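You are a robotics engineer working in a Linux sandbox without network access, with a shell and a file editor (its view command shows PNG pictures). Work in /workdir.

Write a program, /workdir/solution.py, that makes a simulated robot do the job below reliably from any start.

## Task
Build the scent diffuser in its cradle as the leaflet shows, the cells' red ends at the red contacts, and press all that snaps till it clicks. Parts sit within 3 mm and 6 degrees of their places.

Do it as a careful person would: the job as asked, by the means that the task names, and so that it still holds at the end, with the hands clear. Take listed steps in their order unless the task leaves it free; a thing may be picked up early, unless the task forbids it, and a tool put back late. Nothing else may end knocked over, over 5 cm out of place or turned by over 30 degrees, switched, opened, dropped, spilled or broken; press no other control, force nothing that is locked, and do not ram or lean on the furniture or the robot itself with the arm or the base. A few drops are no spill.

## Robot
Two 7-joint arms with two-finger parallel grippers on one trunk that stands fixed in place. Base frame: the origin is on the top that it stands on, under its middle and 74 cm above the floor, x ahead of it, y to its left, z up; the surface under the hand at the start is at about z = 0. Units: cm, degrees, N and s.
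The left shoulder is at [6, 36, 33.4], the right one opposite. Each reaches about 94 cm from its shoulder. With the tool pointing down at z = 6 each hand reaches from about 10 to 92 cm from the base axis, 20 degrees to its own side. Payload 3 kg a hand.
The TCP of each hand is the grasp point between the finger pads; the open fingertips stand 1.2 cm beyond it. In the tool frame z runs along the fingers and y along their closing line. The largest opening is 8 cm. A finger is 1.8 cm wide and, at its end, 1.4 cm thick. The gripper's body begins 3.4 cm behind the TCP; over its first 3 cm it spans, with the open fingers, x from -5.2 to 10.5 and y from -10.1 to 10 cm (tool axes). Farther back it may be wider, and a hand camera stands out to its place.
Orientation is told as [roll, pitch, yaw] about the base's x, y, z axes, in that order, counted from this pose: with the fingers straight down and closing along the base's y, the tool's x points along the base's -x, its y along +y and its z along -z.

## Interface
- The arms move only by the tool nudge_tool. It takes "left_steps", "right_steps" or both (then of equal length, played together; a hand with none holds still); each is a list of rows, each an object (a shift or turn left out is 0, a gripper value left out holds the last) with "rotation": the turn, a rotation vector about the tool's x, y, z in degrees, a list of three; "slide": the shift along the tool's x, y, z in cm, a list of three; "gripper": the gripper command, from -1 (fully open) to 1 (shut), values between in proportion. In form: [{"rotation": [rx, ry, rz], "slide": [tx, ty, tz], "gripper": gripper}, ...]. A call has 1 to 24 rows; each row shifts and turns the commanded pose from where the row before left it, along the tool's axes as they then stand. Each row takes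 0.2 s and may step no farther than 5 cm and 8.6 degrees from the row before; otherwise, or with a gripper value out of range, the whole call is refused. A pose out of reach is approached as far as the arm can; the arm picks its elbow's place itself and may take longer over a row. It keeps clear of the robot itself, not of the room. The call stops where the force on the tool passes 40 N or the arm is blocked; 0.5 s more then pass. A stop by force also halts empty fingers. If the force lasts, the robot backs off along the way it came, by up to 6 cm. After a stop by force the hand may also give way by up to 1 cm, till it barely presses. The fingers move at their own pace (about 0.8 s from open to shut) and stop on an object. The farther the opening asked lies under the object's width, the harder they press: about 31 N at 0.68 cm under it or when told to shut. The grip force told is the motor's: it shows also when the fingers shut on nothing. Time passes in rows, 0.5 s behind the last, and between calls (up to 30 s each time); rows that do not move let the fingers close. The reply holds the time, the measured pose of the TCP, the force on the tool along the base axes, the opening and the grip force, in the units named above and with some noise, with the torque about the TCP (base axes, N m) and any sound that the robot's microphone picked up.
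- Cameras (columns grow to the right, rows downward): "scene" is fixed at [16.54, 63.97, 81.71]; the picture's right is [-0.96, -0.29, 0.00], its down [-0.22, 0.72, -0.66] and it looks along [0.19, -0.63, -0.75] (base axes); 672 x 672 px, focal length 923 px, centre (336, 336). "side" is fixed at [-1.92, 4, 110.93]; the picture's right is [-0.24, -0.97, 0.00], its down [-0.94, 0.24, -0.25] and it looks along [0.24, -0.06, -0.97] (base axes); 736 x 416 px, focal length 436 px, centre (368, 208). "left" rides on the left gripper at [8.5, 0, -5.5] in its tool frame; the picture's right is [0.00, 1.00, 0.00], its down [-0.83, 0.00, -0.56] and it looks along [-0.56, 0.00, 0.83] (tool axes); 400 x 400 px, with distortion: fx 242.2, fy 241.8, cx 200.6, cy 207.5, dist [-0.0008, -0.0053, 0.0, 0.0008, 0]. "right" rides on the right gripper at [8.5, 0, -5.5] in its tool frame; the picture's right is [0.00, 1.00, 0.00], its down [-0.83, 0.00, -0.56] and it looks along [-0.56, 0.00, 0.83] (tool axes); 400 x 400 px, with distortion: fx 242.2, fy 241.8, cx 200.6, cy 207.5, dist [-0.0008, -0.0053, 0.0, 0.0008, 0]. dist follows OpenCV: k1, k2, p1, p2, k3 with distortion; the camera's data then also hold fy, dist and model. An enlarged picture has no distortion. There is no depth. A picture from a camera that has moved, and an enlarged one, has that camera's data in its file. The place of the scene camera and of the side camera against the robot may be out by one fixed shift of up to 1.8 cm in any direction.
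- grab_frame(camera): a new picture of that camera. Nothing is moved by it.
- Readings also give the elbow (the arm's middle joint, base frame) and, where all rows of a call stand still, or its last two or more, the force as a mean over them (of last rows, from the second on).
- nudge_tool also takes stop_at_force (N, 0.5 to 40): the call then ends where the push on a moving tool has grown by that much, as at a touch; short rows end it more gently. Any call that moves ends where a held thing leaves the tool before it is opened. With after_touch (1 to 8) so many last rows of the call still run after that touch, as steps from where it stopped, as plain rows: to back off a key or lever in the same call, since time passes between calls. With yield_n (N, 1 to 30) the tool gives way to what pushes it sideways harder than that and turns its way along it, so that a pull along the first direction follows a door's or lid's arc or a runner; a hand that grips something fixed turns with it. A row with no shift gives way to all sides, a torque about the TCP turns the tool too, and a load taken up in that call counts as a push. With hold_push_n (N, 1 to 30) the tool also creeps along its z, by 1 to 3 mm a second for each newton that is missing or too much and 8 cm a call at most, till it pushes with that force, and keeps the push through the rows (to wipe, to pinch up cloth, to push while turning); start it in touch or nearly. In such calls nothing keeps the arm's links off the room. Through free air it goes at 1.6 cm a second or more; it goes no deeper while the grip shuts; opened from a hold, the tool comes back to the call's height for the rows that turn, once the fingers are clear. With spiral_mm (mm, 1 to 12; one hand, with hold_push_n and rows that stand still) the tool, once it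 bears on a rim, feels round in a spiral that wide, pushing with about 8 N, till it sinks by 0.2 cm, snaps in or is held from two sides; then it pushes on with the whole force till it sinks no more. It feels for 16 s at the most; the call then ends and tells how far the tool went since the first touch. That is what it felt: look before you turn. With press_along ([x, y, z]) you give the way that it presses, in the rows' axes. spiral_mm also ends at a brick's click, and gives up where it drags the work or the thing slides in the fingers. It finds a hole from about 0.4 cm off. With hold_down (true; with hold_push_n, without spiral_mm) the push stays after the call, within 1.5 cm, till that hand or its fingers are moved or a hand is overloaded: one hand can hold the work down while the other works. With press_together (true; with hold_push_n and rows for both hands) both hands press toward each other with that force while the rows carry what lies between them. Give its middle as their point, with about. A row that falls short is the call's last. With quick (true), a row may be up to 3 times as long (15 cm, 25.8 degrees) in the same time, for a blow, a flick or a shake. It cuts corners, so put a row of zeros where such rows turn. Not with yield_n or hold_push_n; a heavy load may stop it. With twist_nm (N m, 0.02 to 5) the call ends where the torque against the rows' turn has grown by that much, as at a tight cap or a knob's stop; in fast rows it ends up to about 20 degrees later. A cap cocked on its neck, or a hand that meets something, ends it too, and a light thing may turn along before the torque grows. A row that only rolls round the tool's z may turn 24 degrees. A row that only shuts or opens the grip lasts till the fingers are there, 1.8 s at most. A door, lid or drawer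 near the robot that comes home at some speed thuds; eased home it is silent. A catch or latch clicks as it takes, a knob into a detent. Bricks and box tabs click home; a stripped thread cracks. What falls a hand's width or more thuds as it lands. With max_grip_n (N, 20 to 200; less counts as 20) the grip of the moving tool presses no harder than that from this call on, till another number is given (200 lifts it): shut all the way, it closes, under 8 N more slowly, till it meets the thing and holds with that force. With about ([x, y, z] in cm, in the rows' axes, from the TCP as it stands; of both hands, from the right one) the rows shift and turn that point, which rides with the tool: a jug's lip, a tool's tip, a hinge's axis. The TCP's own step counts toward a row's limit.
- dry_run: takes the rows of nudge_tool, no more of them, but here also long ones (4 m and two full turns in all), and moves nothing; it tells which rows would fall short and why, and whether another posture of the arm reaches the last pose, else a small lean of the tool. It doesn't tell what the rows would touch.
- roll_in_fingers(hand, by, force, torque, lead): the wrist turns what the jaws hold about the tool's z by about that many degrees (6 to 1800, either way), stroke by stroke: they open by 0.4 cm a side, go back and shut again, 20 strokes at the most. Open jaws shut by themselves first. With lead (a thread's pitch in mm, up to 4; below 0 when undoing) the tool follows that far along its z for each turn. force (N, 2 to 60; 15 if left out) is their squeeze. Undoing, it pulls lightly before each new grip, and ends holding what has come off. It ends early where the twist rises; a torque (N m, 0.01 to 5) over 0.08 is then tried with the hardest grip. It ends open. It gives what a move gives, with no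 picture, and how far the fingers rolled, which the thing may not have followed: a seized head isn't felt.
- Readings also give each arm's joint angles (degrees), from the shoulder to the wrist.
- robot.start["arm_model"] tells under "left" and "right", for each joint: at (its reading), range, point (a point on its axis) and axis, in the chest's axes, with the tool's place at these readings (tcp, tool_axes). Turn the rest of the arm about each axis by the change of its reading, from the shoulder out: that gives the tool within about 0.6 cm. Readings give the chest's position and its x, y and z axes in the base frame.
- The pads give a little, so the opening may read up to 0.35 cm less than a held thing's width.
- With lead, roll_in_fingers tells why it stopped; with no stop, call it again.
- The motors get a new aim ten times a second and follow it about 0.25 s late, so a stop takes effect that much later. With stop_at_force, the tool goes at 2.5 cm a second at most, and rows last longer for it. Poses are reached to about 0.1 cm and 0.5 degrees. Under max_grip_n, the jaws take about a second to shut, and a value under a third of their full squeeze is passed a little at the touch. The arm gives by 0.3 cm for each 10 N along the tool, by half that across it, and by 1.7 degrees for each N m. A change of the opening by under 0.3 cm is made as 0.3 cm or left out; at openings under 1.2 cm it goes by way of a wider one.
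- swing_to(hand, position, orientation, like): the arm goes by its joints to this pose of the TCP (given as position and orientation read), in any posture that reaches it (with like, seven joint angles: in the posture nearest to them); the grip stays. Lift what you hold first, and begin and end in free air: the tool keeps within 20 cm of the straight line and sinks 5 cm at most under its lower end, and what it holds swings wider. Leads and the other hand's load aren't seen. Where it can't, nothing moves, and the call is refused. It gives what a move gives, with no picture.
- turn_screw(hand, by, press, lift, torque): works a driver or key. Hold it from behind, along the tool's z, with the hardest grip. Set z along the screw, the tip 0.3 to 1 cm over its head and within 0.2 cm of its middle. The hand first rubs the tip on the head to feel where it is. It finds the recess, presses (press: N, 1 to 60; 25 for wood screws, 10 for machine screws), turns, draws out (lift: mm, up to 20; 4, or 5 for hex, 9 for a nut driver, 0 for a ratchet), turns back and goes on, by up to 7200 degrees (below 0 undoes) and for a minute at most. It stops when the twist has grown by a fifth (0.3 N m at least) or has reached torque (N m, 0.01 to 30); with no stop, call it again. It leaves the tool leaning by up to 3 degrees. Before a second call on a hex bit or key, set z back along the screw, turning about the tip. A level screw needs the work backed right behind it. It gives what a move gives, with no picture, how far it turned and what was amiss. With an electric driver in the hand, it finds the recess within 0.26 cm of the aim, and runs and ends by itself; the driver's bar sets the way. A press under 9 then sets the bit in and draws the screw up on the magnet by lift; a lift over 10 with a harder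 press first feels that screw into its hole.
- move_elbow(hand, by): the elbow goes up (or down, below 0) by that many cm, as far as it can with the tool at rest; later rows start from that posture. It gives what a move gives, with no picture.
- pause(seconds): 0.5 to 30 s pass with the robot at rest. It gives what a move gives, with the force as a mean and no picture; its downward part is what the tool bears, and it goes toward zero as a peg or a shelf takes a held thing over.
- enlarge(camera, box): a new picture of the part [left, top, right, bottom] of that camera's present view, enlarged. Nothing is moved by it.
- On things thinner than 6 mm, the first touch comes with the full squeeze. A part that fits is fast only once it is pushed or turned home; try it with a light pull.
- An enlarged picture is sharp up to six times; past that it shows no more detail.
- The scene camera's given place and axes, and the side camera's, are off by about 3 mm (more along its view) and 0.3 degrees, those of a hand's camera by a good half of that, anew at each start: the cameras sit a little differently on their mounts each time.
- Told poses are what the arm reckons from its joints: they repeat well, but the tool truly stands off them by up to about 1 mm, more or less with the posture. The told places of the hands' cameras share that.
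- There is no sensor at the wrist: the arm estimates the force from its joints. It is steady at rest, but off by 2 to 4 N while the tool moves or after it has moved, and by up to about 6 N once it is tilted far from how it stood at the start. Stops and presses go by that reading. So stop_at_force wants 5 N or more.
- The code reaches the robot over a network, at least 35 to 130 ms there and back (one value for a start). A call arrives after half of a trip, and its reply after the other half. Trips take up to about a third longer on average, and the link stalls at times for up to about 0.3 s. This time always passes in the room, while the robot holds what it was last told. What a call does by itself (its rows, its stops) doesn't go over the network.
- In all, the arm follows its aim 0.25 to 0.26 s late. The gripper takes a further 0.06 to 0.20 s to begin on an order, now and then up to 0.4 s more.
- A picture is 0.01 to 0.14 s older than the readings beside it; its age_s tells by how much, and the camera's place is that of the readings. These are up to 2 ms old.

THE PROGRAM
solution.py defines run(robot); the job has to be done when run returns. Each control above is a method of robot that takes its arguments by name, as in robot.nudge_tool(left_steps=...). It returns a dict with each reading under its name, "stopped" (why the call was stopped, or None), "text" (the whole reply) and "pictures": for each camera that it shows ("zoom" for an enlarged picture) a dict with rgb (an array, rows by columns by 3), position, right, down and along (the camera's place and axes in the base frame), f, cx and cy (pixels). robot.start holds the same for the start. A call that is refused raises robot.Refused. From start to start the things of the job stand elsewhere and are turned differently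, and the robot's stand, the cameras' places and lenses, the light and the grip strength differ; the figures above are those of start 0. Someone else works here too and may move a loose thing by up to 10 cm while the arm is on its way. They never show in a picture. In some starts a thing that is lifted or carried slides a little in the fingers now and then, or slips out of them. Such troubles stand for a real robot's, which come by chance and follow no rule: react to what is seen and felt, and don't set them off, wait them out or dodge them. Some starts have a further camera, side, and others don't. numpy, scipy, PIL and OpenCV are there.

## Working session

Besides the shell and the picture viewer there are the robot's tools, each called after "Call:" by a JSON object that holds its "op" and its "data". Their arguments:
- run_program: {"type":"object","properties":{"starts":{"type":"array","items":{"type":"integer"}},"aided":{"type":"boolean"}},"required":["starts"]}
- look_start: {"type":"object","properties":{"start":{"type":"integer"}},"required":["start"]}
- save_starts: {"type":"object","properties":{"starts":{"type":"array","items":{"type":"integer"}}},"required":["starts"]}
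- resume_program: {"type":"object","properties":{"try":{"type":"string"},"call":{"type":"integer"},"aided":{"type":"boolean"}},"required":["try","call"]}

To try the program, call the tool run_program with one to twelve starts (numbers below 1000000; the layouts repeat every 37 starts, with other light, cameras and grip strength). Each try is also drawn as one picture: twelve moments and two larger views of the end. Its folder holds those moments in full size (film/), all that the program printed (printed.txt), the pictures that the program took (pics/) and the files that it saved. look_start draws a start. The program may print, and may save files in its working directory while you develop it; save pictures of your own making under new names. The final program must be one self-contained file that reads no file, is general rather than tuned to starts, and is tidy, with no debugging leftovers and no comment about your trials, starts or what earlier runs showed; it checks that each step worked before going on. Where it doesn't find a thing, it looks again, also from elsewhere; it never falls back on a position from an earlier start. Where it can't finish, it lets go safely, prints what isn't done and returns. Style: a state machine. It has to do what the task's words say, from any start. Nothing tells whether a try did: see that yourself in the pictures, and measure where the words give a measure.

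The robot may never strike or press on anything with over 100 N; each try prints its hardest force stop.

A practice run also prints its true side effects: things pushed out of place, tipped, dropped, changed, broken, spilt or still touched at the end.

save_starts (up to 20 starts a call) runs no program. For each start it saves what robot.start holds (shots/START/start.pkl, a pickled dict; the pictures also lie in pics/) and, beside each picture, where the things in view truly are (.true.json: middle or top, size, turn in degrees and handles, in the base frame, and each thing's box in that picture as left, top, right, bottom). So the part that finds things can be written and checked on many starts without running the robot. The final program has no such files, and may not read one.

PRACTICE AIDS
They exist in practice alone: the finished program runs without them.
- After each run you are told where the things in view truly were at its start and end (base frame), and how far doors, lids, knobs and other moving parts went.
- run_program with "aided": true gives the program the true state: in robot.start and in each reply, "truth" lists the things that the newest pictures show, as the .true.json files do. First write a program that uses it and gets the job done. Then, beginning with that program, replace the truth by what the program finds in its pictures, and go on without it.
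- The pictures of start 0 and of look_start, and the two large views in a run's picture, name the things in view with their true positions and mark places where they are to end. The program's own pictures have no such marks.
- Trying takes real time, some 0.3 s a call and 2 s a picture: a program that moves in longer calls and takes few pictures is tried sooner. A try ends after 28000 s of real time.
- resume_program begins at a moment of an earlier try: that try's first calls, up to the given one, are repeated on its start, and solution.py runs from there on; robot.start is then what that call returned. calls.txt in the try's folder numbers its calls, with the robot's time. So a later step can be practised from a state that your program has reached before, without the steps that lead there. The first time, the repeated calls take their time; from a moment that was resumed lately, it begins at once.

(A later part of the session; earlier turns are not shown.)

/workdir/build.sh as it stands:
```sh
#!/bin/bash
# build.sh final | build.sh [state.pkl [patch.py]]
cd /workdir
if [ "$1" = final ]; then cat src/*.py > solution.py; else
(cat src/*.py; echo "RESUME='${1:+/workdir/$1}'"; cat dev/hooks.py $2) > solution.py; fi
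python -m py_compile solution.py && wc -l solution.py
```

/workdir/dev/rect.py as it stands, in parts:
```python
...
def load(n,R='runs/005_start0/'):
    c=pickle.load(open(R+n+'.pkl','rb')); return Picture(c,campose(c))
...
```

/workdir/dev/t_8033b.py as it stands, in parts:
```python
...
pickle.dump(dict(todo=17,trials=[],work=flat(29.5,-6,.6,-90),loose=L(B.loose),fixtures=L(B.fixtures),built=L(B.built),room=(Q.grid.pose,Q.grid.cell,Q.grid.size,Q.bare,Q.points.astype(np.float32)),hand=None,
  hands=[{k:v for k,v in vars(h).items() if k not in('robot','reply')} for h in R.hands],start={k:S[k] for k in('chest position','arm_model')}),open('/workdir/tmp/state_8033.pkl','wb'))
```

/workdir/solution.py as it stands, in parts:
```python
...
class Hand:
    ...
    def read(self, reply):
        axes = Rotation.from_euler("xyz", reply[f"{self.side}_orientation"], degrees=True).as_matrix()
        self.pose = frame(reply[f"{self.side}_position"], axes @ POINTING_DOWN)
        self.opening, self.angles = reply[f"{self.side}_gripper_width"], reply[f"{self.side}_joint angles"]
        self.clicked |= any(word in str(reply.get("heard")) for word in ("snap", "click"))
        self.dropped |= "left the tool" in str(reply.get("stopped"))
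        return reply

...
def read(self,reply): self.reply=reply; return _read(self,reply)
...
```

```bash
cd /workdir; ./build.sh final && awk 'length>120' solution.py | wc -l && cp solution.py tmp/solution_final_095.py && python - <<'EOF'
import ast,re,collections
s=open('solution.py').read(); t=ast.parse(s); words=collections.Counter(re.findall(r'\w+',s))
names=set()
for n in ast.walk(t):
    if isinstance(n,(ast.FunctionDef,ast.ClassDef)): names.add(n.name)
    elif isinstance(n,ast.Name) and isinstance(n.ctx,ast.Store): names.add(n.id)
    elif isinstance(n,ast.Attribute) and isinstance(n.ctx,ast.Store): names.add(n.attr)
    elif isinstance(n,ast.alias): names.add(n.asname or n.name)
print('used once:',[n for n in names if words[n]<2])
for f in ast.walk(t):
    if isinstance(f,ast.FunctionDef):
        st={n.id for n in ast.walk(f) if isinstance(n,ast.Name) and isinstance(n.ctx,ast.Store)}|{a.arg for a in f.args.args}; ld={n.id for n in ast.walk(f) if isinstance(n,ast.Name) and isinstance(n.ctx,ast.Load)}
        if st-ld-{'_','self'}: print(f.name,st-ld-{'_','self'})
EOF
grep -n "open(\|truth\|pickle\|print(" solution.py
```

```text
2434 solution.py
0
used once: []
hides {'swell', 'eye'}
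2421:            print("Pressed hard, but not heard to click: " + ", ".join(self.silent))
2423:        print(f"Not done: {left}" if left else "The diffuser is built.")
2433:            print(f"{builder.step.kind.name}, {state.__name__}: {mishap}")
```

Call:
{"op": "run_program", "data": {"starts": [9000,9003,9006,9009,9012,9015,9018,9021,9024,9027,9030,9033]}}

```text
start 9000: the program ran to its end; ended at 1659 s after 1554 calls; force stops 0; side effects: none; picture: runs/095_start9000/film.png
truly, at the start (base frame, cm): diffuser chassis middle [13.4, 21.0, 1.6], turned -165.0 degrees; small fan middle [12.3, -4.7, 0.5], turned -112.0 degrees; circuit board middle [27.3, 14.5, 1.4], turned -25.0 degrees; filter pad middle [41.1, -4.3, 0.5], turned 72.0 degrees; scented tube bundle middle [39.2, -36.4, 3.4], turned 88.0 degrees; fan retainer middle [49.2, -15.8, 0.5], turned 93.0 degrees; fan retainer middle [36.1, -1.2, 0.5], turned 47.0 degrees; battery cell middle [37.7, 6.9, 0.7], turned 180.0 degrees; battery cell middle [47.2, -1.5, 0.7], turned -72.0 degrees; diffuser cover middle [29.3, -27.4, 1.7], turned -176.0 degrees; battery hatch middle [47.9, 14.3, 0.8], turned -170.0 degrees; speed knob middle [21.5, -5.9, 0.8], turned -15.0 degrees; green key cap middle [58.8, -40.2, 0.6], turned 117.0 degrees; red key cap middle [23.5, -35.5, 0.6], turned -113.0 degrees; turret cup middle [32.4, -51.1, 1.7], turned -107.0 degrees; clear sleeve middle [49.5, -31.0, 2.8], turned 164.0 degrees
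truly, at the end (base frame, cm): diffuser chassis middle [29.5, -6.0, 2.2], turned -90.0 degrees; small fan middle [29.5, -11.5, 2.6], turned -90.0 degrees; filter pad middle [29.5, -11.6, 4.9], turned 168.0 degrees; scented tube bundle middle [29.5, -11.4, 8.9], turned -90.0 degrees; fan retainer middle [27.9, -9.9, 3.6], turned -43.0 degrees; battery cell middle [28.4, -0.4, 2.9], turned -90.0 degrees; battery cell middle [30.6, -0.4, 2.9], turned -90.0 degrees; diffuser cover middle [29.5, -6.0, 3.2], turned -90.0 degrees; battery hatch middle [29.6, -0.4, 4.8], turned 90.0 degrees; speed knob middle [30.4, -6.1, 5.3], turned 165.0 degrees; green key cap middle [28.2, -5.0, 5.1], turned -138.0 degrees; red key cap middle [28.3, -7.2, 5.1], turned -68.0 degrees; turret cup middle [29.5, -11.5, 6.1], turned -162.0 degrees; clear sleeve middle [29.5, -11.5, 9.7], turned -96.0 degrees; vent cap middle [29.5, -11.5, 13.5], turned 54.0 degrees
fan, approach: the fan is not where it was
red key cap, approach: no way to the place
The diffuser is built.

start 9003: the program ran to its end; ended at 1268 s after 1266 calls; force stops 0; side effects: none; picture: runs/095_start9003/film.png
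truly, at the start (base frame, cm): diffuser chassis middle [17.7, 23.1, 1.6], turned -139.0 degrees; small fan middle [36.1, 41.0, 0.5], turned -7.0 degrees; circuit board middle [44.0, 53.9, 1.4], turned 54.0 degrees; filter pad middle [14.5, 5.9, 0.5], turned -23.0 degrees; scented tube bundle middle [33.3, -20.1, 3.4], turned 125.0 degrees; fan retainer middle [35.2, 26.3, 0.5], turned -8.0 degrees; fan retainer middle [43.2, 43.4, 0.5], turned -179.0 degrees; battery cell middle [43.3, 20.4, 0.7], turned 23.0 degrees; battery cell middle [51.4, 15.0, 0.7], turned 146.0 degrees; diffuser cover middle [19.0, -17.5, 1.7], turned 143.0 degrees; battery hatch middle [31.8, 50.7, 0.8], turned 24.0 degrees; speed knob middle [38.2, 12.8, 0.8], turned 63.0 degrees; green key cap middle [37.9, 18.2, 0.6], turned -8.0 degrees; red key cap middle [44.1, 15.7, 0.6], turned 45.0 degrees; turret cup middle [61.5, -19.5, 1.7], turned -42.0 degrees; clear sleeve middle [43.9, -7.8, 2.8], turned 161.0 degrees
truly, at the end (base frame, cm): diffuser chassis middle [29.5, 14.0, 2.2], turned -90.0 degrees; small fan middle [29.5, 8.5, 2.6], turned -90.0 degrees; circuit board middle [29.5, 13.9, 4.0], turned -90.0 degrees; scented tube bundle middle [29.6, 8.6, 8.9], turned -90.0 degrees; fan retainer middle [27.9, 10.1, 3.6], turned 64.0 degrees; fan retainer middle [31.1, 6.9, 3.6], turned 92.0 degrees; battery cell middle [30.6, 19.6, 2.9], turned -90.0 degrees; battery cell middle [28.4, 19.6, 2.9], turned -88.0 degrees; diffuser cover middle [29.5, 14.0, 3.2], turned -90.0 degrees; battery hatch middle [29.5, 19.6, 4.8], turned -90.0 degrees; speed knob middle [30.3, 13.9, 5.3], turned 79.0 degrees; green key cap middle [28.2, 15.0, 5.1], turned -84.0 degrees; red key cap middle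 [28.2, 12.8, 5.1], turned 76.0 degrees; turret cup middle [29.6, 8.5, 6.1], turned -18.0 degrees; clear sleeve middle [29.6, 8.5, 9.7], turned -110.0 degrees; vent cap middle [29.6, 8.5, 13.5], turned -162.0 degrees
The diffuser is built.

start 9006: the program ran to its end; ended at 1422 s after 1410 calls; force stops 0; side effects: none; picture: runs/095_start9006/film.png
truly, at the start (base frame, cm): diffuser chassis middle [29.1, 18.3, 1.6], turned -91.0 degrees; small fan middle [21.1, 6.8, 0.5], turned 90.0 degrees; circuit board middle [55.8, 24.7, 1.4], turned -26.0 degrees; filter pad middle [47.8, -41.6, 0.5], turned 165.0 degrees; scented tube bundle middle [48.5, -28.2, 3.4], turned 119.0 degrees; fan retainer middle [47.0, 32.2, 0.5], turned 113.0 degrees; fan retainer middle [26.7, 34.2, 0.5], turned -128.0 degrees; battery cell middle [40.7, 14.7, 0.7], turned -110.0 degrees; battery cell middle [44.9, -5.2, 0.7], turned 162.0 degrees; diffuser cover middle [34.6, -26.5, 1.7], turned -155.0 degrees; battery hatch middle [51.5, 16.6, 0.8], turned -35.0 degrees; speed knob middle [50.1, 1.5, 0.8], turned 127.0 degrees; green key cap middle [22.5, -25.7, 0.6], turned -58.0 degrees; red key cap middle [43.9, 4.1, 0.6], turned 76.0 degrees; turret cup middle [19.7, -42.4, 1.7], turned 28.0 degrees; clear sleeve middle [44.2, -11.2, 2.8], turned 21.0 degrees
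truly, at the end (base frame, cm): diffuser chassis middle [29.5, -6.0, 2.2], turned -90.0 degrees; small fan middle [29.5, -11.6, 2.6], turned 90.0 degrees; circuit board middle [29.5, -6.1, 4.0], turned -90.0 degrees; filter pad middle [29.5, -11.6, 4.9], turned -86.0 degrees; scented tube bundle middle [29.5, -11.5, 8.9], turned -161.0 degrees; fan retainer middle [31.1, -13.1, 3.6], turned 23.0 degrees; fan retainer middle [27.9, -9.9, 3.6], turned -82.0 degrees; battery cell middle [30.6, -0.4, 2.9], turned -90.0 degrees; battery cell middle [28.4, -0.4, 2.9], turned -90.0 degrees; diffuser cover middle [29.5, -6.0, 3.2], turned -90.0 degrees; battery hatch middle [29.5, -0.4, 4.8], turned -90.0 degrees; speed knob middle [30.3, -6.1, 5.3], turned -53.0 degrees; green key cap middle [28.2, -5.0, 5.1], turned 17.0 degrees; red key cap middle [28.2, -7.2, 5.1], turned 74.0 degrees; turret cup middle [29.5, -11.5, 6.1], turned 126.0 degrees; clear sleeve middle [29.5, -11.5, 9.7], turned -110.0 degrees
chassis, approach: the chassis is not where it was
The diffuser is built.

start 9009: the program ran to its end; ended at 1309 s after 1332 calls; force stops 0; side effects: none; picture: runs/095_start9009/film.png
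truly, at the start (base frame, cm): diffuser chassis middle [29.0, 27.0, 1.6], turned 40.0 degrees; small fan middle [39.4, 6.0, 0.5], turned -63.0 degrees; circuit board middle [49.8, 34.1, 1.4], turned -171.0 degrees; filter pad middle [12.5, -1.3, 0.5], turned -173.0 degrees; scented tube bundle middle [47.1, -24.0, 3.4], turned 88.0 degrees; fan retainer middle [39.5, 37.6, 0.5], turned -176.0 degrees; fan retainer middle [41.2, 26.6, 0.5], turned -33.0 degrees; battery cell middle [51.3, 10.6, 0.7], turned 3.0 degrees; battery cell middle [52.7, 22.1, 0.7], turned 158.0 degrees; diffuser cover middle [31.1, -22.8, 1.7], turned -96.0 degrees; battery hatch middle [42.7, 46.2, 0.8], turned -51.0 degrees; speed knob middle [14.7, 7.7, 0.8], turned 67.0 degrees; green key cap middle [42.1, 13.8, 0.6], turned 2.0 degrees; red key cap middle [21.4, -25.9, 0.6], turned 68.0 degrees; turret cup middle [8.9, -13.1, 1.7], turned 158.0 degrees; clear sleeve middle [50.4, -6.9, 2.8], turned -27.0 degrees
truly, at the end (base frame, cm): diffuser chassis middle [29.5, 4.0, 2.2], turned -90.0 degrees; small fan middle [29.6, -1.5, 2.6], turned -90.0 degrees; circuit board middle [29.5, 4.0, 4.0], turned -90.0 degrees; filter pad middle [29.5, -1.5, 4.9], turned -122.0 degrees; scented tube bundle middle [29.4, -1.7, 8.9], turned 54.0 degrees; fan retainer middle [27.9, 0.1, 3.6], turned 170.0 degrees; fan retainer middle [31.1, -3.1, 3.6], turned 87.0 degrees; battery cell middle [30.6, 9.6, 2.9], turned -90.0 degrees; battery cell middle [28.4, 9.6, 2.9], turned -90.0 degrees; diffuser cover middle [29.5, 4.0, 3.2], turned -90.0 degrees; battery hatch middle [29.5, 9.6, 4.8], turned -90.0 degrees; speed knob middle [30.3, 4.0, 5.3], turned 22.0 degrees; green key cap middle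 [28.3, 5.1, 5.1], turned 63.0 degrees; red key cap middle [28.2, 2.9, 5.1], turned -53.0 degrees; turret cup middle [29.5, -1.5, 6.1], turned -18.0 degrees; clear sleeve middle [29.5, -1.5, 9.7], turned 106.0 degrees
filter pad, carry: the part is gone from the fingers
The diffuser is built.

start 9012: the program ran to its end; ended at 1464 s after 1534 calls; force stops 0; side effects: none; picture: runs/095_start9012/film.png
truly, at the start (base frame, cm): diffuser chassis middle [26.0, 29.6, 1.6], turned 54.0 degrees; small fan middle [42.3, 22.5, 0.5], turned 140.0 degrees; circuit board middle [22.5, 49.0, 1.4], turned -24.0 degrees; filter pad middle [52.2, -3.7, 0.5], turned 8.0 degrees; scented tube bundle middle [40.8, -18.5, 3.4], turned 93.0 degrees; fan retainer middle [36.1, 24.3, 0.5], turned 40.0 degrees; fan retainer middle [19.3, 11.9, 0.5], turned 29.0 degrees; battery cell middle [41.2, 36.8, 0.7], turned -29.0 degrees; battery cell middle [51.6, 29.0, 1.4], turned -90.0 degrees; diffuser cover middle [30.0, -19.1, 1.7], turned -113.0 degrees; battery hatch middle [49.0, 43.4, 0.8], turned -153.0 degrees; speed knob middle [32.3, 44.1, 0.8], turned 127.0 degrees; green key cap middle [25.8, 1.5, 0.6], turned 101.0 degrees; red key cap middle [31.2, -1.3, 0.6], turned 137.0 degrees; turret cup middle [50.7, 21.7, 1.7], turned 174.0 degrees; clear sleeve middle [47.9, 5.3, 2.8], turned -108.0 degrees
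truly, at the end (base frame, cm): diffuser chassis middle [29.5, 14.0, 2.2], turned -90.0 degrees; small fan middle [29.6, 8.5, 2.6], turned 180.0 degrees; circuit board middle [29.6, 14.0, 4.0], turned -90.0 degrees; filter pad middle [29.6, 8.5, 4.9], turned 53.0 degrees; scented tube bundle middle [29.6, 8.5, 8.9], turned -163.0 degrees; battery cell middle [30.7, 19.6, 2.9], turned -90.0 degrees; battery cell middle [28.4, 19.6, 2.9], turned -90.0 degrees; diffuser cover middle [29.5, 14.0, 3.2], turned -90.0 degrees; battery hatch middle [29.6, 19.6, 4.8], turned -90.0 degrees; speed knob middle [30.4, 14.0, 5.3], turned 112.0 degrees; green key cap middle [28.3, 15.1, 5.1], turned 145.0 degrees; red key cap middle [28.3, 12.9, 5.1], turned 123.0 degrees; turret cup middle [29.5, 8.5, 6.1], turned 53.0 degrees; clear sleeve middle [29.5, 8.5, 9.7], turned -165.0 degrees; vent cap middle [29.5, 8.5, 13.5], turned 126.0 degrees; wedge cap middle [33.3, 70.0, 1.0], turned -30.0 degrees
The diffuser is built.

start 9015: the program ran to its end; ended at 1442 s after 1454 calls; force stops 0; side effects: none; picture: runs/095_start9015/film.png
truly, at the start (base frame, cm): diffuser chassis middle [11.3, 23.0, 1.6], turned -171.0 degrees; small fan middle [30.3, 31.3, 0.5], turned -167.0 degrees; circuit board middle [24.4, 46.0, 1.4], turned -169.0 degrees; filter pad middle [56.8, -23.9, 0.5], turned 93.0 degrees; scented tube bundle middle [40.6, -22.7, 3.4], turned 97.0 degrees; fan retainer middle [20.7, -1.5, 0.5], turned 103.0 degrees; fan retainer middle [23.0, 12.0, 0.5], turned 95.0 degrees; battery cell middle [39.9, 18.7, 0.7], turned 149.0 degrees; battery cell middle [40.5, 9.5, 0.7], turned -77.0 degrees; diffuser cover middle [14.5, -10.2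, 1.7], turned 159.0 degrees; battery hatch middle [40.4, 39.0, 0.8], turned 103.0 degrees; speed knob middle [41.6, 24.4, 0.8], turned -129.0 degrees; green key cap middle [53.7, -5.6, 0.6], turned 21.0 degrees; red key cap middle [30.6, 18.9, 0.6], turned -17.0 degrees; turret cup middle [28.8, -39.8, 1.7], turned -166.0 degrees; clear sleeve middle [43.6, -4.1, 2.8], turned -41.0 degrees
truly, at the end (base frame, cm): diffuser chassis middle [29.5, 4.0, 2.2], turned -90.0 degrees; small fan middle [29.5, -1.4, 2.6], turned -90.0 degrees; circuit board middle [29.5, 4.1, 4.0], turned -91.0 degrees; filter pad middle [29.6, -1.5, 4.9], turned -177.0 degrees; scented tube bundle middle [29.6, -1.5, 8.9], turned 126.0 degrees; fan retainer middle [27.9, 0.1, 3.6], turned 36.0 degrees; battery cell middle [28.4, 9.6, 2.9], turned -90.0 degrees; battery cell middle [30.6, 9.6, 3.0], turned -90.0 degrees; diffuser cover middle [29.5, 4.0, 3.2], turned -90.0 degrees; battery hatch middle [29.5, 9.6, 4.8], turned 90.0 degrees; speed knob middle [30.3, 4.1, 5.3], turned -39.0 degrees; green key cap middle [28.2, 5.2, 5.1], turned 112.0 degrees; red key cap middle [28.2, 3.0, 5.1], turned -62.0 degrees; turret cup middle [29.5, -1.5, 6.1], turned -89.0 degrees; clear sleeve middle [29.5, -1.5, 9.7], turned -86.0 degrees; vent cap middle [29.5, -1.5, 13.5], turned -162.0 degrees
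chassis, grasp: the fingers didn't get round the part
cell, approach: the cell is not where it was
The diffuser is built.

start 9018: the program ran to its end; ended at 1542 s after 1547 calls; force stops 0; side effects: none; picture: runs/095_start9018/film.png
truly, at the start (base frame, cm): diffuser chassis middle [41.6, 40.5, 1.6], turned -155.0 degrees; small fan middle [13.4, 0.5, 0.5], turned -152.0 degrees; circuit board middle [34.1, 13.2, 1.4], turned -13.0 degrees; filter pad middle [34.1, 1.3, 0.5], turned -65.0 degrees; scented tube bundle middle [37.1, -25.9, 3.4], turned 123.0 degrees; fan retainer middle [32.6, -5.0, 0.5], turned 113.0 degrees; fan retainer middle [32.5, 22.4, 0.5], turned -45.0 degrees; battery cell middle [27.5, 16.8, 0.7], turned -133.0 degrees; battery cell middle [56.1, 24.0, 0.7], turned 97.0 degrees; diffuser cover middle [21.9, -27.7, 1.7], turned 163.0 degrees; battery hatch middle [35.3, 28.4, 0.8], turned 113.0 degrees; speed knob middle [15.7, 9.9, 0.8], turned 40.0 degrees; green key cap middle [31.2, 6.8, 0.6], turned 5.0 degrees; red key cap middle [40.8, -19.1, 0.6], turned 170.0 degrees; turret cup middle [42.3, -33.7, 1.7], turned -93.0 degrees; clear sleeve middle [42.2, 0.7, 2.8], turned 75.0 degrees
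truly, at the end (base frame, cm): diffuser chassis middle [24.5, -1.0, 2.2], turned -90.0 degrees; small fan middle [24.6, -6.5, 2.6], turned -90.0 degrees; circuit board middle [24.5, -1.0, 4.0], turned -89.0 degrees; filter pad middle [24.5, -6.5, 4.9], turned -85.0 degrees; scented tube bundle middle [24.5, -6.5, 8.9], turned 125.0 degrees; battery cell middle [25.7, 4.6, 2.9], turned -90.0 degrees; battery cell middle [23.4, 4.6, 2.9], turned -92.0 degrees; diffuser cover middle [24.5, -1.0, 3.2], turned -91.0 degrees; battery hatch middle [24.6, 4.6, 4.8], turned 89.0 degrees; speed knob middle [25.3, -1.0, 5.3], turned 40.0 degrees; red key cap middle [23.3, -2.1, 5.1], turned -174.0 degrees; turret cup middle [24.5, -6.5, 6.1], turned -91.0 degrees; clear sleeve middle [24.5, -6.5, 9.7], turned -45.0 degrees; vent cap middle [24.5, -6.5, 13.5], turned 54.0 degrees; wedge cap middle [28.4, 68.2, 1.0], turned -70.0 degrees; wedge cap middle [28.5, 61.6, 1.0], turned -125.0 degrees
The diffuser is built.

start 9021: the program ran to its end; ended at 1478 s after 1493 calls; force stops 0; side effects: none; picture: runs/095_start9021/film.png
truly, at the start (base frame, cm): diffuser chassis middle [24.5, 34.1, 1.6], turned 29.0 degrees; small fan middle [38.4, 28.2, 0.5], turned -46.0 degrees; circuit board middle [35.4, 4.1, 1.4], turned -73.0 degrees; filter pad middle [22.0, -17.5, 0.5], turned -158.0 degrees; scented tube bundle middle [48.5, -29.9, 3.4], turned 109.0 degrees; fan retainer middle [34.4, -2.6, 0.5], turned -175.0 degrees; fan retainer middle [20.6, 16.7, 0.5], turned -143.0 degrees; battery cell middle [32.7, 16.1, 0.7], turned 5.0 degrees; battery cell middle [41.7, 22.5, 0.7], turned -167.0 degrees; diffuser cover middle [8.7, -20.2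, 1.7], turned -178.0 degrees; battery hatch middle [52.5, 31.9, 0.8], turned -65.0 degrees; speed knob middle [33.9, -9.4, 0.8], turned -8.0 degrees; green key cap middle [15.0, -4.3, 0.6], turned -145.0 degrees; red key cap middle [8.2, 16.2, 0.6], turned -130.0 degrees; turret cup middle [29.0, -30.6, 1.7], turned -14.0 degrees; clear sleeve middle [44.0, -15.3, 2.8], turned 46.0 degrees
truly, at the end (base frame, cm): diffuser chassis middle [24.5, -1.0, 2.2], turned -90.0 degrees; small fan middle [24.6, -6.5, 2.6], turned -90.0 degrees; circuit board middle [24.6, -1.0, 4.0], turned -91.0 degrees; filter pad middle [24.5, -6.4, 4.9], turned -169.0 degrees; scented tube bundle middle [24.6, -6.4, 8.9], turned -162.0 degrees; fan retainer middle [26.1, -8.1, 3.6], turned 154.0 degrees; fan retainer middle [22.9, -4.9, 3.6], turned -83.0 degrees; battery cell middle [25.6, 4.6, 2.9], turned -90.0 degrees; battery cell middle [23.4, 4.6, 2.9], turned -90.0 degrees; diffuser cover middle [24.5, -1.0, 3.2], turned -90.0 degrees; battery hatch middle [24.5, 4.6, 4.8], turned -90.0 degrees; speed knob middle [25.4, -1.0, 5.3], turned -23.0 degrees; green key cap middle [23.3, 0.1, 5.1], turned -23.0 degrees; red key cap middle [23.2, -2.1, 5.1], turned 50.0 degrees; turret cup middle [24.5, -6.5, 6.1], turned 125.0 degrees; clear sleeve middle [24.5, -6.5, 9.7], turned -132.0 degrees
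The diffuser is built.

start 9024: the program ran to its end; ended at 1337 s after 1425 calls; force stops 0; side effects: none; picture: runs/095_start9024/film.png
truly, at the start (base frame, cm): diffuser chassis middle [23.7, 31.1, 1.6], turned -101.0 degrees; small fan middle [39.6, -1.6, 0.5], turned 137.0 degrees; circuit board middle [35.5, 31.7, 1.4], turned 107.0 degrees; filter pad middle [11.8, -14.2, 0.5], turned -142.0 degrees; scented tube bundle middle [44.1, -38.7, 3.4], turned 96.0 degrees; fan retainer middle [20.5, 5.3, 0.5], turned 101.0 degrees; fan retainer middle [43.0, 3.6, 0.5], turned -112.0 degrees; battery cell middle [29.5, 17.2, 0.7], turned 14.0 degrees; battery cell middle [52.8, 12.8, 0.7], turned -61.0 degrees; diffuser cover middle [35.8, -29.3, 1.7], turned -13.0 degrees; battery hatch middle [28.9, 10.7, 0.8], turned 22.0 degrees; speed knob middle [52.3, 19.4, 0.8], turned 6.0 degrees; green key cap middle [17.5, -2.1, 0.6], turned -144.0 degrees; red key cap middle [22.2, -30.6, 0.6], turned 118.0 degrees; turret cup middle [57.4, -38.2, 1.7], turned -9.0 degrees; clear sleeve middle [49.9, -2.3, 2.8], turned -165.0 degrees
truly, at the end (base frame, cm): diffuser chassis middle [29.5, -6.0, 2.2], turned -90.0 degrees; small fan middle [29.5, -11.5, 2.6], turned 90.0 degrees; circuit board middle [29.5, -6.1, 4.0], turned -90.0 degrees; filter pad middle [29.4, -11.6, 4.9], turned -172.0 degrees; scented tube bundle middle [29.4, -11.4, 8.9], turned -90.0 degrees; battery cell middle [30.6, -0.4, 2.9], turned -90.0 degrees; battery cell middle [28.4, -0.4, 2.9], turned -90.0 degrees; diffuser cover middle [29.5, -6.0, 3.2], turned -90.0 degrees; battery hatch middle [29.5, -0.4, 4.8], turned -90.0 degrees; speed knob middle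 [30.3, -6.1, 5.3], turned -85.0 degrees; green key cap middle [28.2, -5.0, 5.1], turned -68.0 degrees; red key cap middle [28.2, -7.2, 5.1], turned 73.0 degrees; turret cup middle [29.4, -11.5, 6.1], turned 54.0 degrees; clear sleeve middle [29.4, -11.5, 9.7], turned 84.0 degrees; vent cap middle [29.4, -11.5, 13.5], turned 125.0 degrees
The diffuser is built.

start 9027: the program ran to its end; ended at 1381 s after 1328 calls; force stops 0; side effects: none; picture: runs/095_start9027/film.png
truly, at the start (base frame, cm): diffuser chassis middle [23.8, -7.7, 1.6], turned -6.0 degrees; small fan middle [48.6, -26.6, 0.5], turned 57.0 degrees; circuit board middle [20.5, -25.6, 1.4], turned -157.0 degrees; filter pad middle [41.7, -17.2, 0.5], turned 136.0 degrees; scented tube bundle middle [40.0, -53.5, 3.4], turned 74.0 degrees; fan retainer middle [31.7, 4.5, 0.5], turned -66.0 degrees; fan retainer middle [37.3, -29.0, 0.5], turned -120.0 degrees; battery cell middle [36.9, -3.8, 0.7], turned 132.0 degrees; battery cell middle [43.5, 11.6, 0.7], turned -179.0 degrees; diffuser cover middle [15.0, -59.4, 1.7], turned -24.0 degrees; battery hatch middle [49.9, 0.1, 0.8], turned 54.0 degrees; speed knob middle [27.0, 3.7, 0.8], turned -75.0 degrees; green key cap middle [24.2, -38.8, 0.6], turned 172.0 degrees; red key cap middle [58.6, -46.9, 0.6], turned 107.0 degrees; turret cup middle [43.4, -38.7, 1.7], turned 42.0 degrees; clear sleeve middle [47.9, -63.8, 2.8], turned 0.0 degrees
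truly, at the end (base frame, cm): diffuser chassis middle [29.6, -26.0, 2.2], turned -90.0 degrees; small fan middle [29.6, -31.5, 2.6], turned 0.0 degrees; circuit board middle [29.6, -26.1, 4.0], turned -90.0 degrees; filter pad middle [29.6, -31.6, 4.9], turned -107.0 degrees; scented tube bundle middle [29.6, -31.6, 8.9], turned 54.0 degrees; fan retainer middle [31.2, -33.1, 3.6], turned -157.0 degrees; fan retainer middle [28.0, -29.9, 3.6], turned 165.0 degrees; battery cell middle [28.5, -20.4, 2.9], turned -90.0 degrees; battery cell middle [30.7, -20.4, 2.9], turned -89.0 degrees; diffuser cover middle [29.6, -26.0, 3.2], turned -90.0 degrees; battery hatch middle [29.5, -20.4, 4.8], turned -90.0 degrees; speed knob middle [30.4, -26.1, 5.3], turned 75.0 degrees; green key cap middle [28.3, -25.0, 5.1], turned 112.0 degrees; red key cap middle [28.3, -27.2, 5.1], turned -133.0 degrees; turret cup middle [29.6, -31.5, 6.1], turned 54.0 degrees; clear sleeve middle [29.6, -31.5, 9.7], turned 75.0 degrees
circuit board, grasp: the fingers didn't get round the part
The diffuser is built.

start 9030: the program ran to its end; ended at 1402 s after 1530 calls; force stops 0; side effects: none; picture: runs/095_start9030/film.png
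truly, at the start (base frame, cm): diffuser chassis middle [32.4, 31.6, 1.6], turned -98.0 degrees; small fan middle [42.1, 5.5, 0.5], turned 0.0 degrees; circuit board middle [41.1, 34.3, 1.4], turned 114.0 degrees; filter pad middle [29.6, -11.4, 0.5], turned 29.0 degrees; scented tube bundle middle [31.4, -25.4, 3.4], turned 108.0 degrees; fan retainer middle [34.9, 0.3, 0.5], turned 117.0 degrees; fan retainer middle [32.3, 10.1, 0.5], turned -18.0 degrees; battery cell middle [42.2, -2.7, 0.7], turned 62.0 degrees; battery cell middle [46.8, 12.6, 0.7], turned -122.0 degrees; diffuser cover middle [14.0, 4.1, 1.7], turned -84.0 degrees; battery hatch middle [3.6, 15.4, 0.8], turned 5.0 degrees; speed knob middle [11.2, -15.2, 0.8], turned 25.0 degrees; green key cap middle [31.1, 3.2, 0.6], turned 3.0 degrees; red key cap middle [19.7, -16.4, 0.6], turned 5.0 degrees; turret cup middle [20.5, -34.4, 1.7], turned -90.0 degrees; clear sleeve middle [42.6, -13.3, 2.8], turned 109.0 degrees
truly, at the end (base frame, cm): diffuser chassis middle [24.5, 4.0, 2.2], turned -90.0 degrees; small fan middle [24.6, -1.5, 2.6], turned 90.0 degrees; circuit board middle [24.5, 4.0, 4.0], turned -90.0 degrees; filter pad middle [24.6, -1.5, 4.9], turned 9.0 degrees; scented tube bundle middle [24.4, -1.5, 8.9], turned 53.0 degrees; fan retainer middle [26.1, -3.1, 3.6], turned 103.0 degrees; fan retainer middle [22.9, 0.1, 3.6], turned -63.0 degrees; battery cell middle [25.6, 9.6, 2.9], turned -90.0 degrees; battery cell middle [23.4, 9.6, 2.9], turned -90.0 degrees; diffuser cover middle [24.5, 4.0, 3.2], turned -90.0 degrees; battery hatch middle [24.6, 9.6, 4.8], turned -90.0 degrees; speed knob middle [25.3, 4.0, 5.3], turned -50.0 degrees; green key cap middle [23.2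, 5.1, 5.1], turned 108.0 degrees; red key cap middle [23.2, 2.9, 5.1], turned -2.0 degrees; turret cup middle [24.5, -1.5, 6.1], turned 126.0 degrees; clear sleeve middle [24.5, -1.5, 9.7], turned 40.0 degrees
red key cap, approach: the red key cap is not where it was
red key cap, approach: no way to the place
The diffuser is built.

start 9033: the program ran to its end; ended at 1492 s after 1566 calls; force stops 0; side effects: none; picture: runs/095_start9033/film.png
truly, at the start (base frame, cm): diffuser chassis middle [29.9, -11.2, 1.6], turned -90.0 degrees; small fan middle [39.1, 4.3, 0.5], turned 174.0 degrees; circuit board middle [39.9, -10.7, 1.4], turned -95.0 degrees; filter pad middle [28.7, -55.0, 0.5], turned 47.0 degrees; scented tube bundle middle [39.7, -69.8, 3.4], turned 110.0 degrees; fan retainer middle [57.3, -7.9, 0.5], turned -89.0 degrees; fan retainer middle [37.2, -25.4, 0.5], turned 41.0 degrees; battery cell middle [44.0, -18.3, 0.7], turned 65.0 degrees; battery cell middle [43.9, -36.2, 0.7], turned -100.0 degrees; diffuser cover middle [22.9, -68.6, 1.7], turned -166.0 degrees; battery hatch middle [12.4, -19.8, 0.8], turned 135.0 degrees; speed knob middle [36.6, -16.8, 0.8], turned -24.0 degrees; green key cap middle [37.0, -43.2, 0.6], turned 32.0 degrees; red key cap middle [44.6, -41.4, 0.6], turned -82.0 degrees; turret cup middle [15.8, -53.8, 1.7], turned 76.0 degrees; clear sleeve middle [42.7, -58.0, 2.8], turned -90.0 degrees
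truly, at the end (base frame, cm): diffuser chassis middle [29.5, -36.0, 2.2], turned -90.0 degrees; small fan middle [29.5, -41.5, 2.6], turned 90.0 degrees; circuit board middle [29.6, -36.0, 4.0], turned -90.0 degrees; filter pad middle [29.5, -41.6, 4.9], turned -17.0 degrees; scented tube bundle middle [29.6, -41.6, 8.9], turned 126.0 degrees; fan retainer middle [31.1, -43.1, 3.6], turned 137.0 degrees; fan retainer middle [27.9, -39.9, 3.6], turned 26.0 degrees; battery cell middle [28.4, -30.4, 2.9], turned -91.0 degrees; battery cell middle [30.6, -30.4, 2.9], turned -90.0 degrees; diffuser cover middle [29.5, -36.0, 3.2], turned -90.0 degrees; battery hatch middle [29.5, -30.4, 4.8], turned 90.0 degrees; speed knob middle [30.4, -36.0, 5.3], turned 125.0 degrees; green key cap middle [28.3, -34.9, 5.1], turned -29.0 degrees; red key cap middle [28.3, -37.1, 5.1], turned -111.0 degrees; turret cup middle [29.6, -41.5, 6.1], turned 126.0 degrees; clear sleeve middle [29.6, -41.5, 9.7], turned -118.0 degrees
The diffuser is built.
```

```bash
cd /workdir; ls runs/095_start9006/film; python - <<'EOF'
import cv2,json,glob,numpy as np,os
W={9000:(29.5,-6),9003:(29.5,14),9006:(29.5,-6),9009:(29.5,4),9012:(29.5,14),9015:(29.5,4),9018:(24.5,-1),9021:(24.5,-1),9024:(29.5,-6),9027:(29.6,-26),9030:(24.5,4),9033:(29.5,-36)}
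ims=[]
for s,(x,y) in W.items():
    d=f'runs/095_start{s}'; c=json.load(open(d+'/pics/000_scene.json')); fs=sorted(glob.glob(d+'/film/*.png')+glob.glob(d+'/film/*.jpg')); f=[f for f in fs if 'end' not in os.path.basename(f)][-1]
    im=cv2.imread(f); v=np.array([x,y,6.5])-c['position']; z=v@c['along']; k=im.shape[1]/(2*c['cx']); u=k*np.array([c['cx']+c['f']*(v@c['right'])/z,c['cy']+c['f']*(v@c['down'])/z]); r=int(k*12*c['f']/z)
    t=cv2.resize(cv2.getRectSubPix(im,(2*r,2*r),tuple(map(float,u))),(330,330),interpolation=cv2.INTER_CUBIC); t=np.clip(t*1.3,0,255).astype(np.uint8); cv2.putText(t,str(s),(5,20),0,.6,(0,255,255),2); ims.append(t)
cv2.imwrite('tmp/ends_095.png',np.vstack([np.hstack(ims[i:i+4]) for i in (0,4,8)]))
EOF
for s in 9015; do sed -n 50,100p runs/095_start$s/calls.txt | awk '{printf "%s:%s:%s ", $1,$2,substr($4,1,5)}'; echo; done; sed -n 235,345p runs/095_start9027/calls.txt | awk '{printf "%s:%s ", $1,substr($4,1,3)}'
```

```text
00_0s.png
01_31s.png
02_107s.png
03_171s.png
04_238s.png
05_330s.png
06_510s.png
07_698s.png
08_863s.png
09_1012s.png
10_1243s.png
11_1422s.png
50:35.3:enlar 51:37.3:nudge 52:69.6:swing 53:71.0:move_ 54:71.1:dry_r 55:76.5:nudge 56:79.7:nudge 57:80.5:nudge 58:80.6:enlar 59:80.9:enlar 60:82.6:nudge 61:83.9:nudge 62:84.7:nudge 63:85.5:nudge 64:86.3:nudge 65:89.9:nudge 66:90.7:nudge 67:91.5:nudge 68:92.3:nudge 69:93.1:nudge 70:93.9:nudge 71:96.2:nudge 72:97.5:nudge 73:98.9:swing 74:99.8:move_ 75:99.9:dry_r 76:101.1:nudge 77:106.7:nudge 78:107.7:nudge 79:107.8:enlar 80:107.9:enlar 81:108.0:enlar 82:108.1:enlar 83:109.6:nudge 84:110.6:nudge 85:114.0:nudge 86:114.7:nudge 87:115.5:nudge 88:116.3:nudge 89:117.1:nudge 90:118.8:nudge 91:119.9:pause 92:121.4:nudge 93:122.2:nudge 94:122.3:enlar 95:122.3:enlar 96:122.4:enlar 97:122.5:enlar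 98:124.7:move_ 99:124.8:dry_r 100:126.8:nudge 
235:nud 236:nud 237:nud 238:nud 239:pau 240:nud 241:enl 242:swi 243:mov 244:dry 245:nud 246:nud 247:enl 248:enl 249:enl 250:enl 251:enl 252:nud 253:nud 254:nud 255:nud 256:enl 257:enl 258:enl 259:enl 260:enl 261:nud 262:nud 263:nud 264:nud 265:nud 266:nud 267:nud 268:nud 269:nud 270:nud 271:nud 272:nud 273:nud 274:nud 275:swi 276:mov 277:dry 278:nud 279:nud 280:nud 281:nud 282:nud 283:enl 284:nud 285:nud 286:nud 287:nud 288:nud 289:nud 290:nud 291:nud 292:swi 293:mov 294:dry 295:nud 296:nud 297:nud 298:enl 299:enl 300:enl 301:enl 302:nud 303:nud 304:nud 305:nud 306:nud 307:nud 308:nud 309:nud 310:nud 311:nud 312:nud 313:pau 314:nud 315:enl 316:enl 317:enl 318:enl 319:mov 320:dry 321:nud 322:nud 323:nud 324:enl 325:enl 326:enl 327:enl 328:nud 329:nud 330:nud 331:nud 332:nud 333:nud 334:nud 335:nud 336:mov 337:dry 338:nud 339:enl 340:enl 341:enl 342:enl 343:nud 344:nud 345:nud 
```

View /workdir/tmp/ends_095.png

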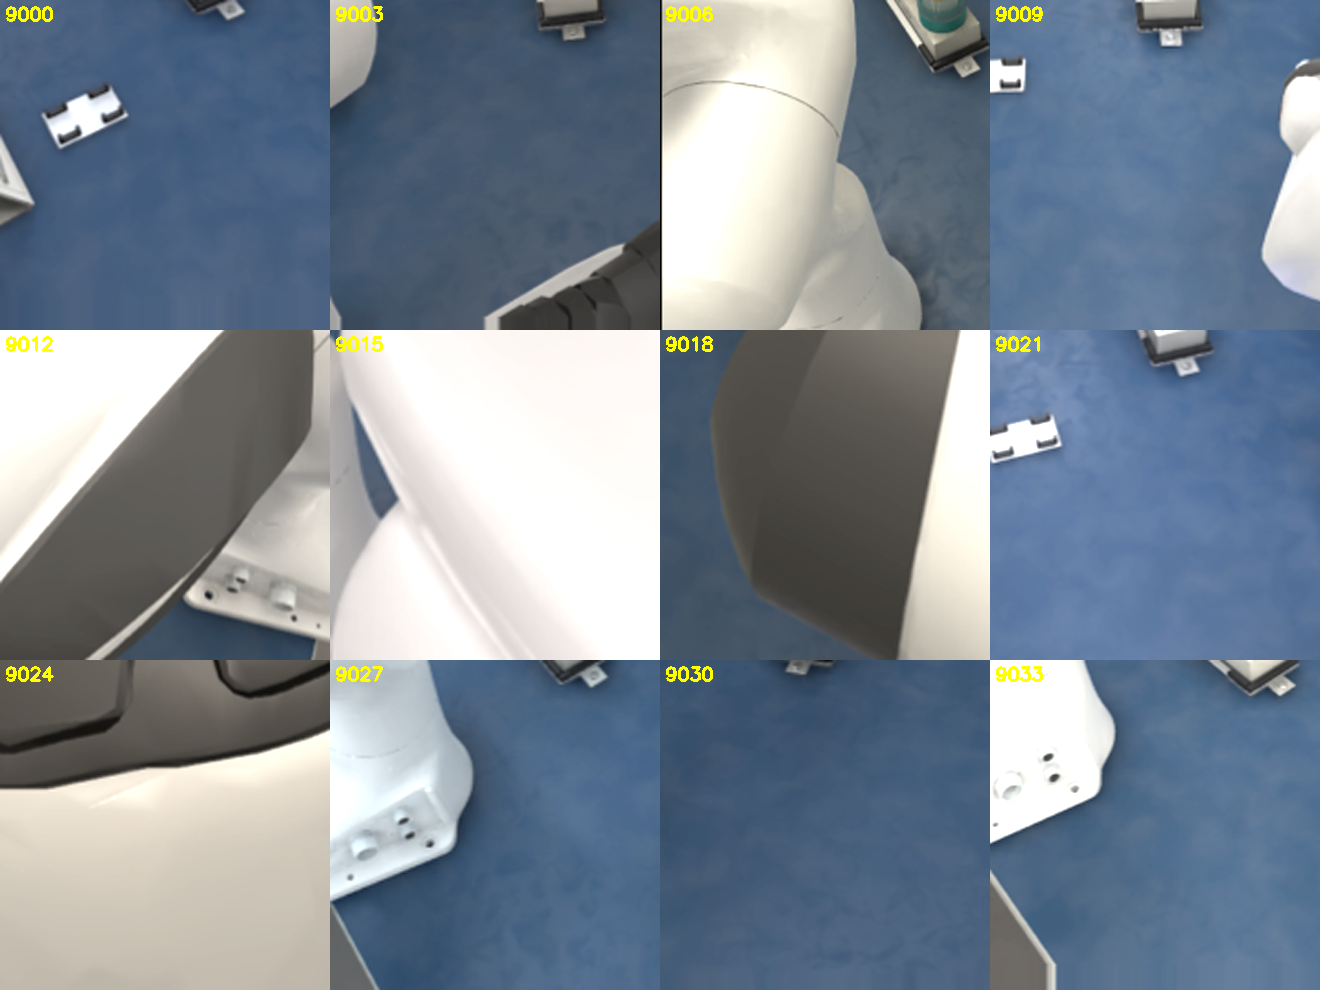

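```bash
cd /workdir; python - <<'EOF'
import cv2,json,glob,numpy as np,os
W={9000:(29.5,-6),9003:(29.5,14),9006:(29.5,-6),9009:(29.5,4),9012:(29.5,14),9015:(29.5,4),9018:(24.5,-1),9021:(24.5,-1),9024:(29.5,-6),9027:(29.6,-26),9030:(24.5,4),9033:(29.5,-36)}
ims=[]
for s,(x,y) in W.items():
    d=f'runs/095_start{s}'; c=json.load(open(d+'/pics/000_scene.json')); im=cv2.imread(sorted(glob.glob(d+'/film/*.png'))[-1])
    v=np.array([x,y,6.5])-c['position']; z=v@c['along']; k=im.shape[0]/(2*c['cy']); u=np.array(im.shape[1::-1])/2+k*c['f']/z*np.array([v@c['right'],v@c['down']]); r=int(k*13*c['f']/z)
    t=cv2.resize(cv2.getRectSubPix(im,(2*r,2*r),tuple(map(float,u))),(330,330),interpolation=cv2.INTER_CUBIC); t=np.clip(t*1.2,0,255).astype(np.uint8); cv2.putText(t,str(s),(5,20),0,.6,(0,255,255),2); ims.append(t)
print(im.shape); cv2.imwrite('tmp/ends_095.png',np.vstack([np.hstack(ims[i:i+4]) for i in (0,4,8)]))
EOF
```

```text
(400, 640, 3)
```

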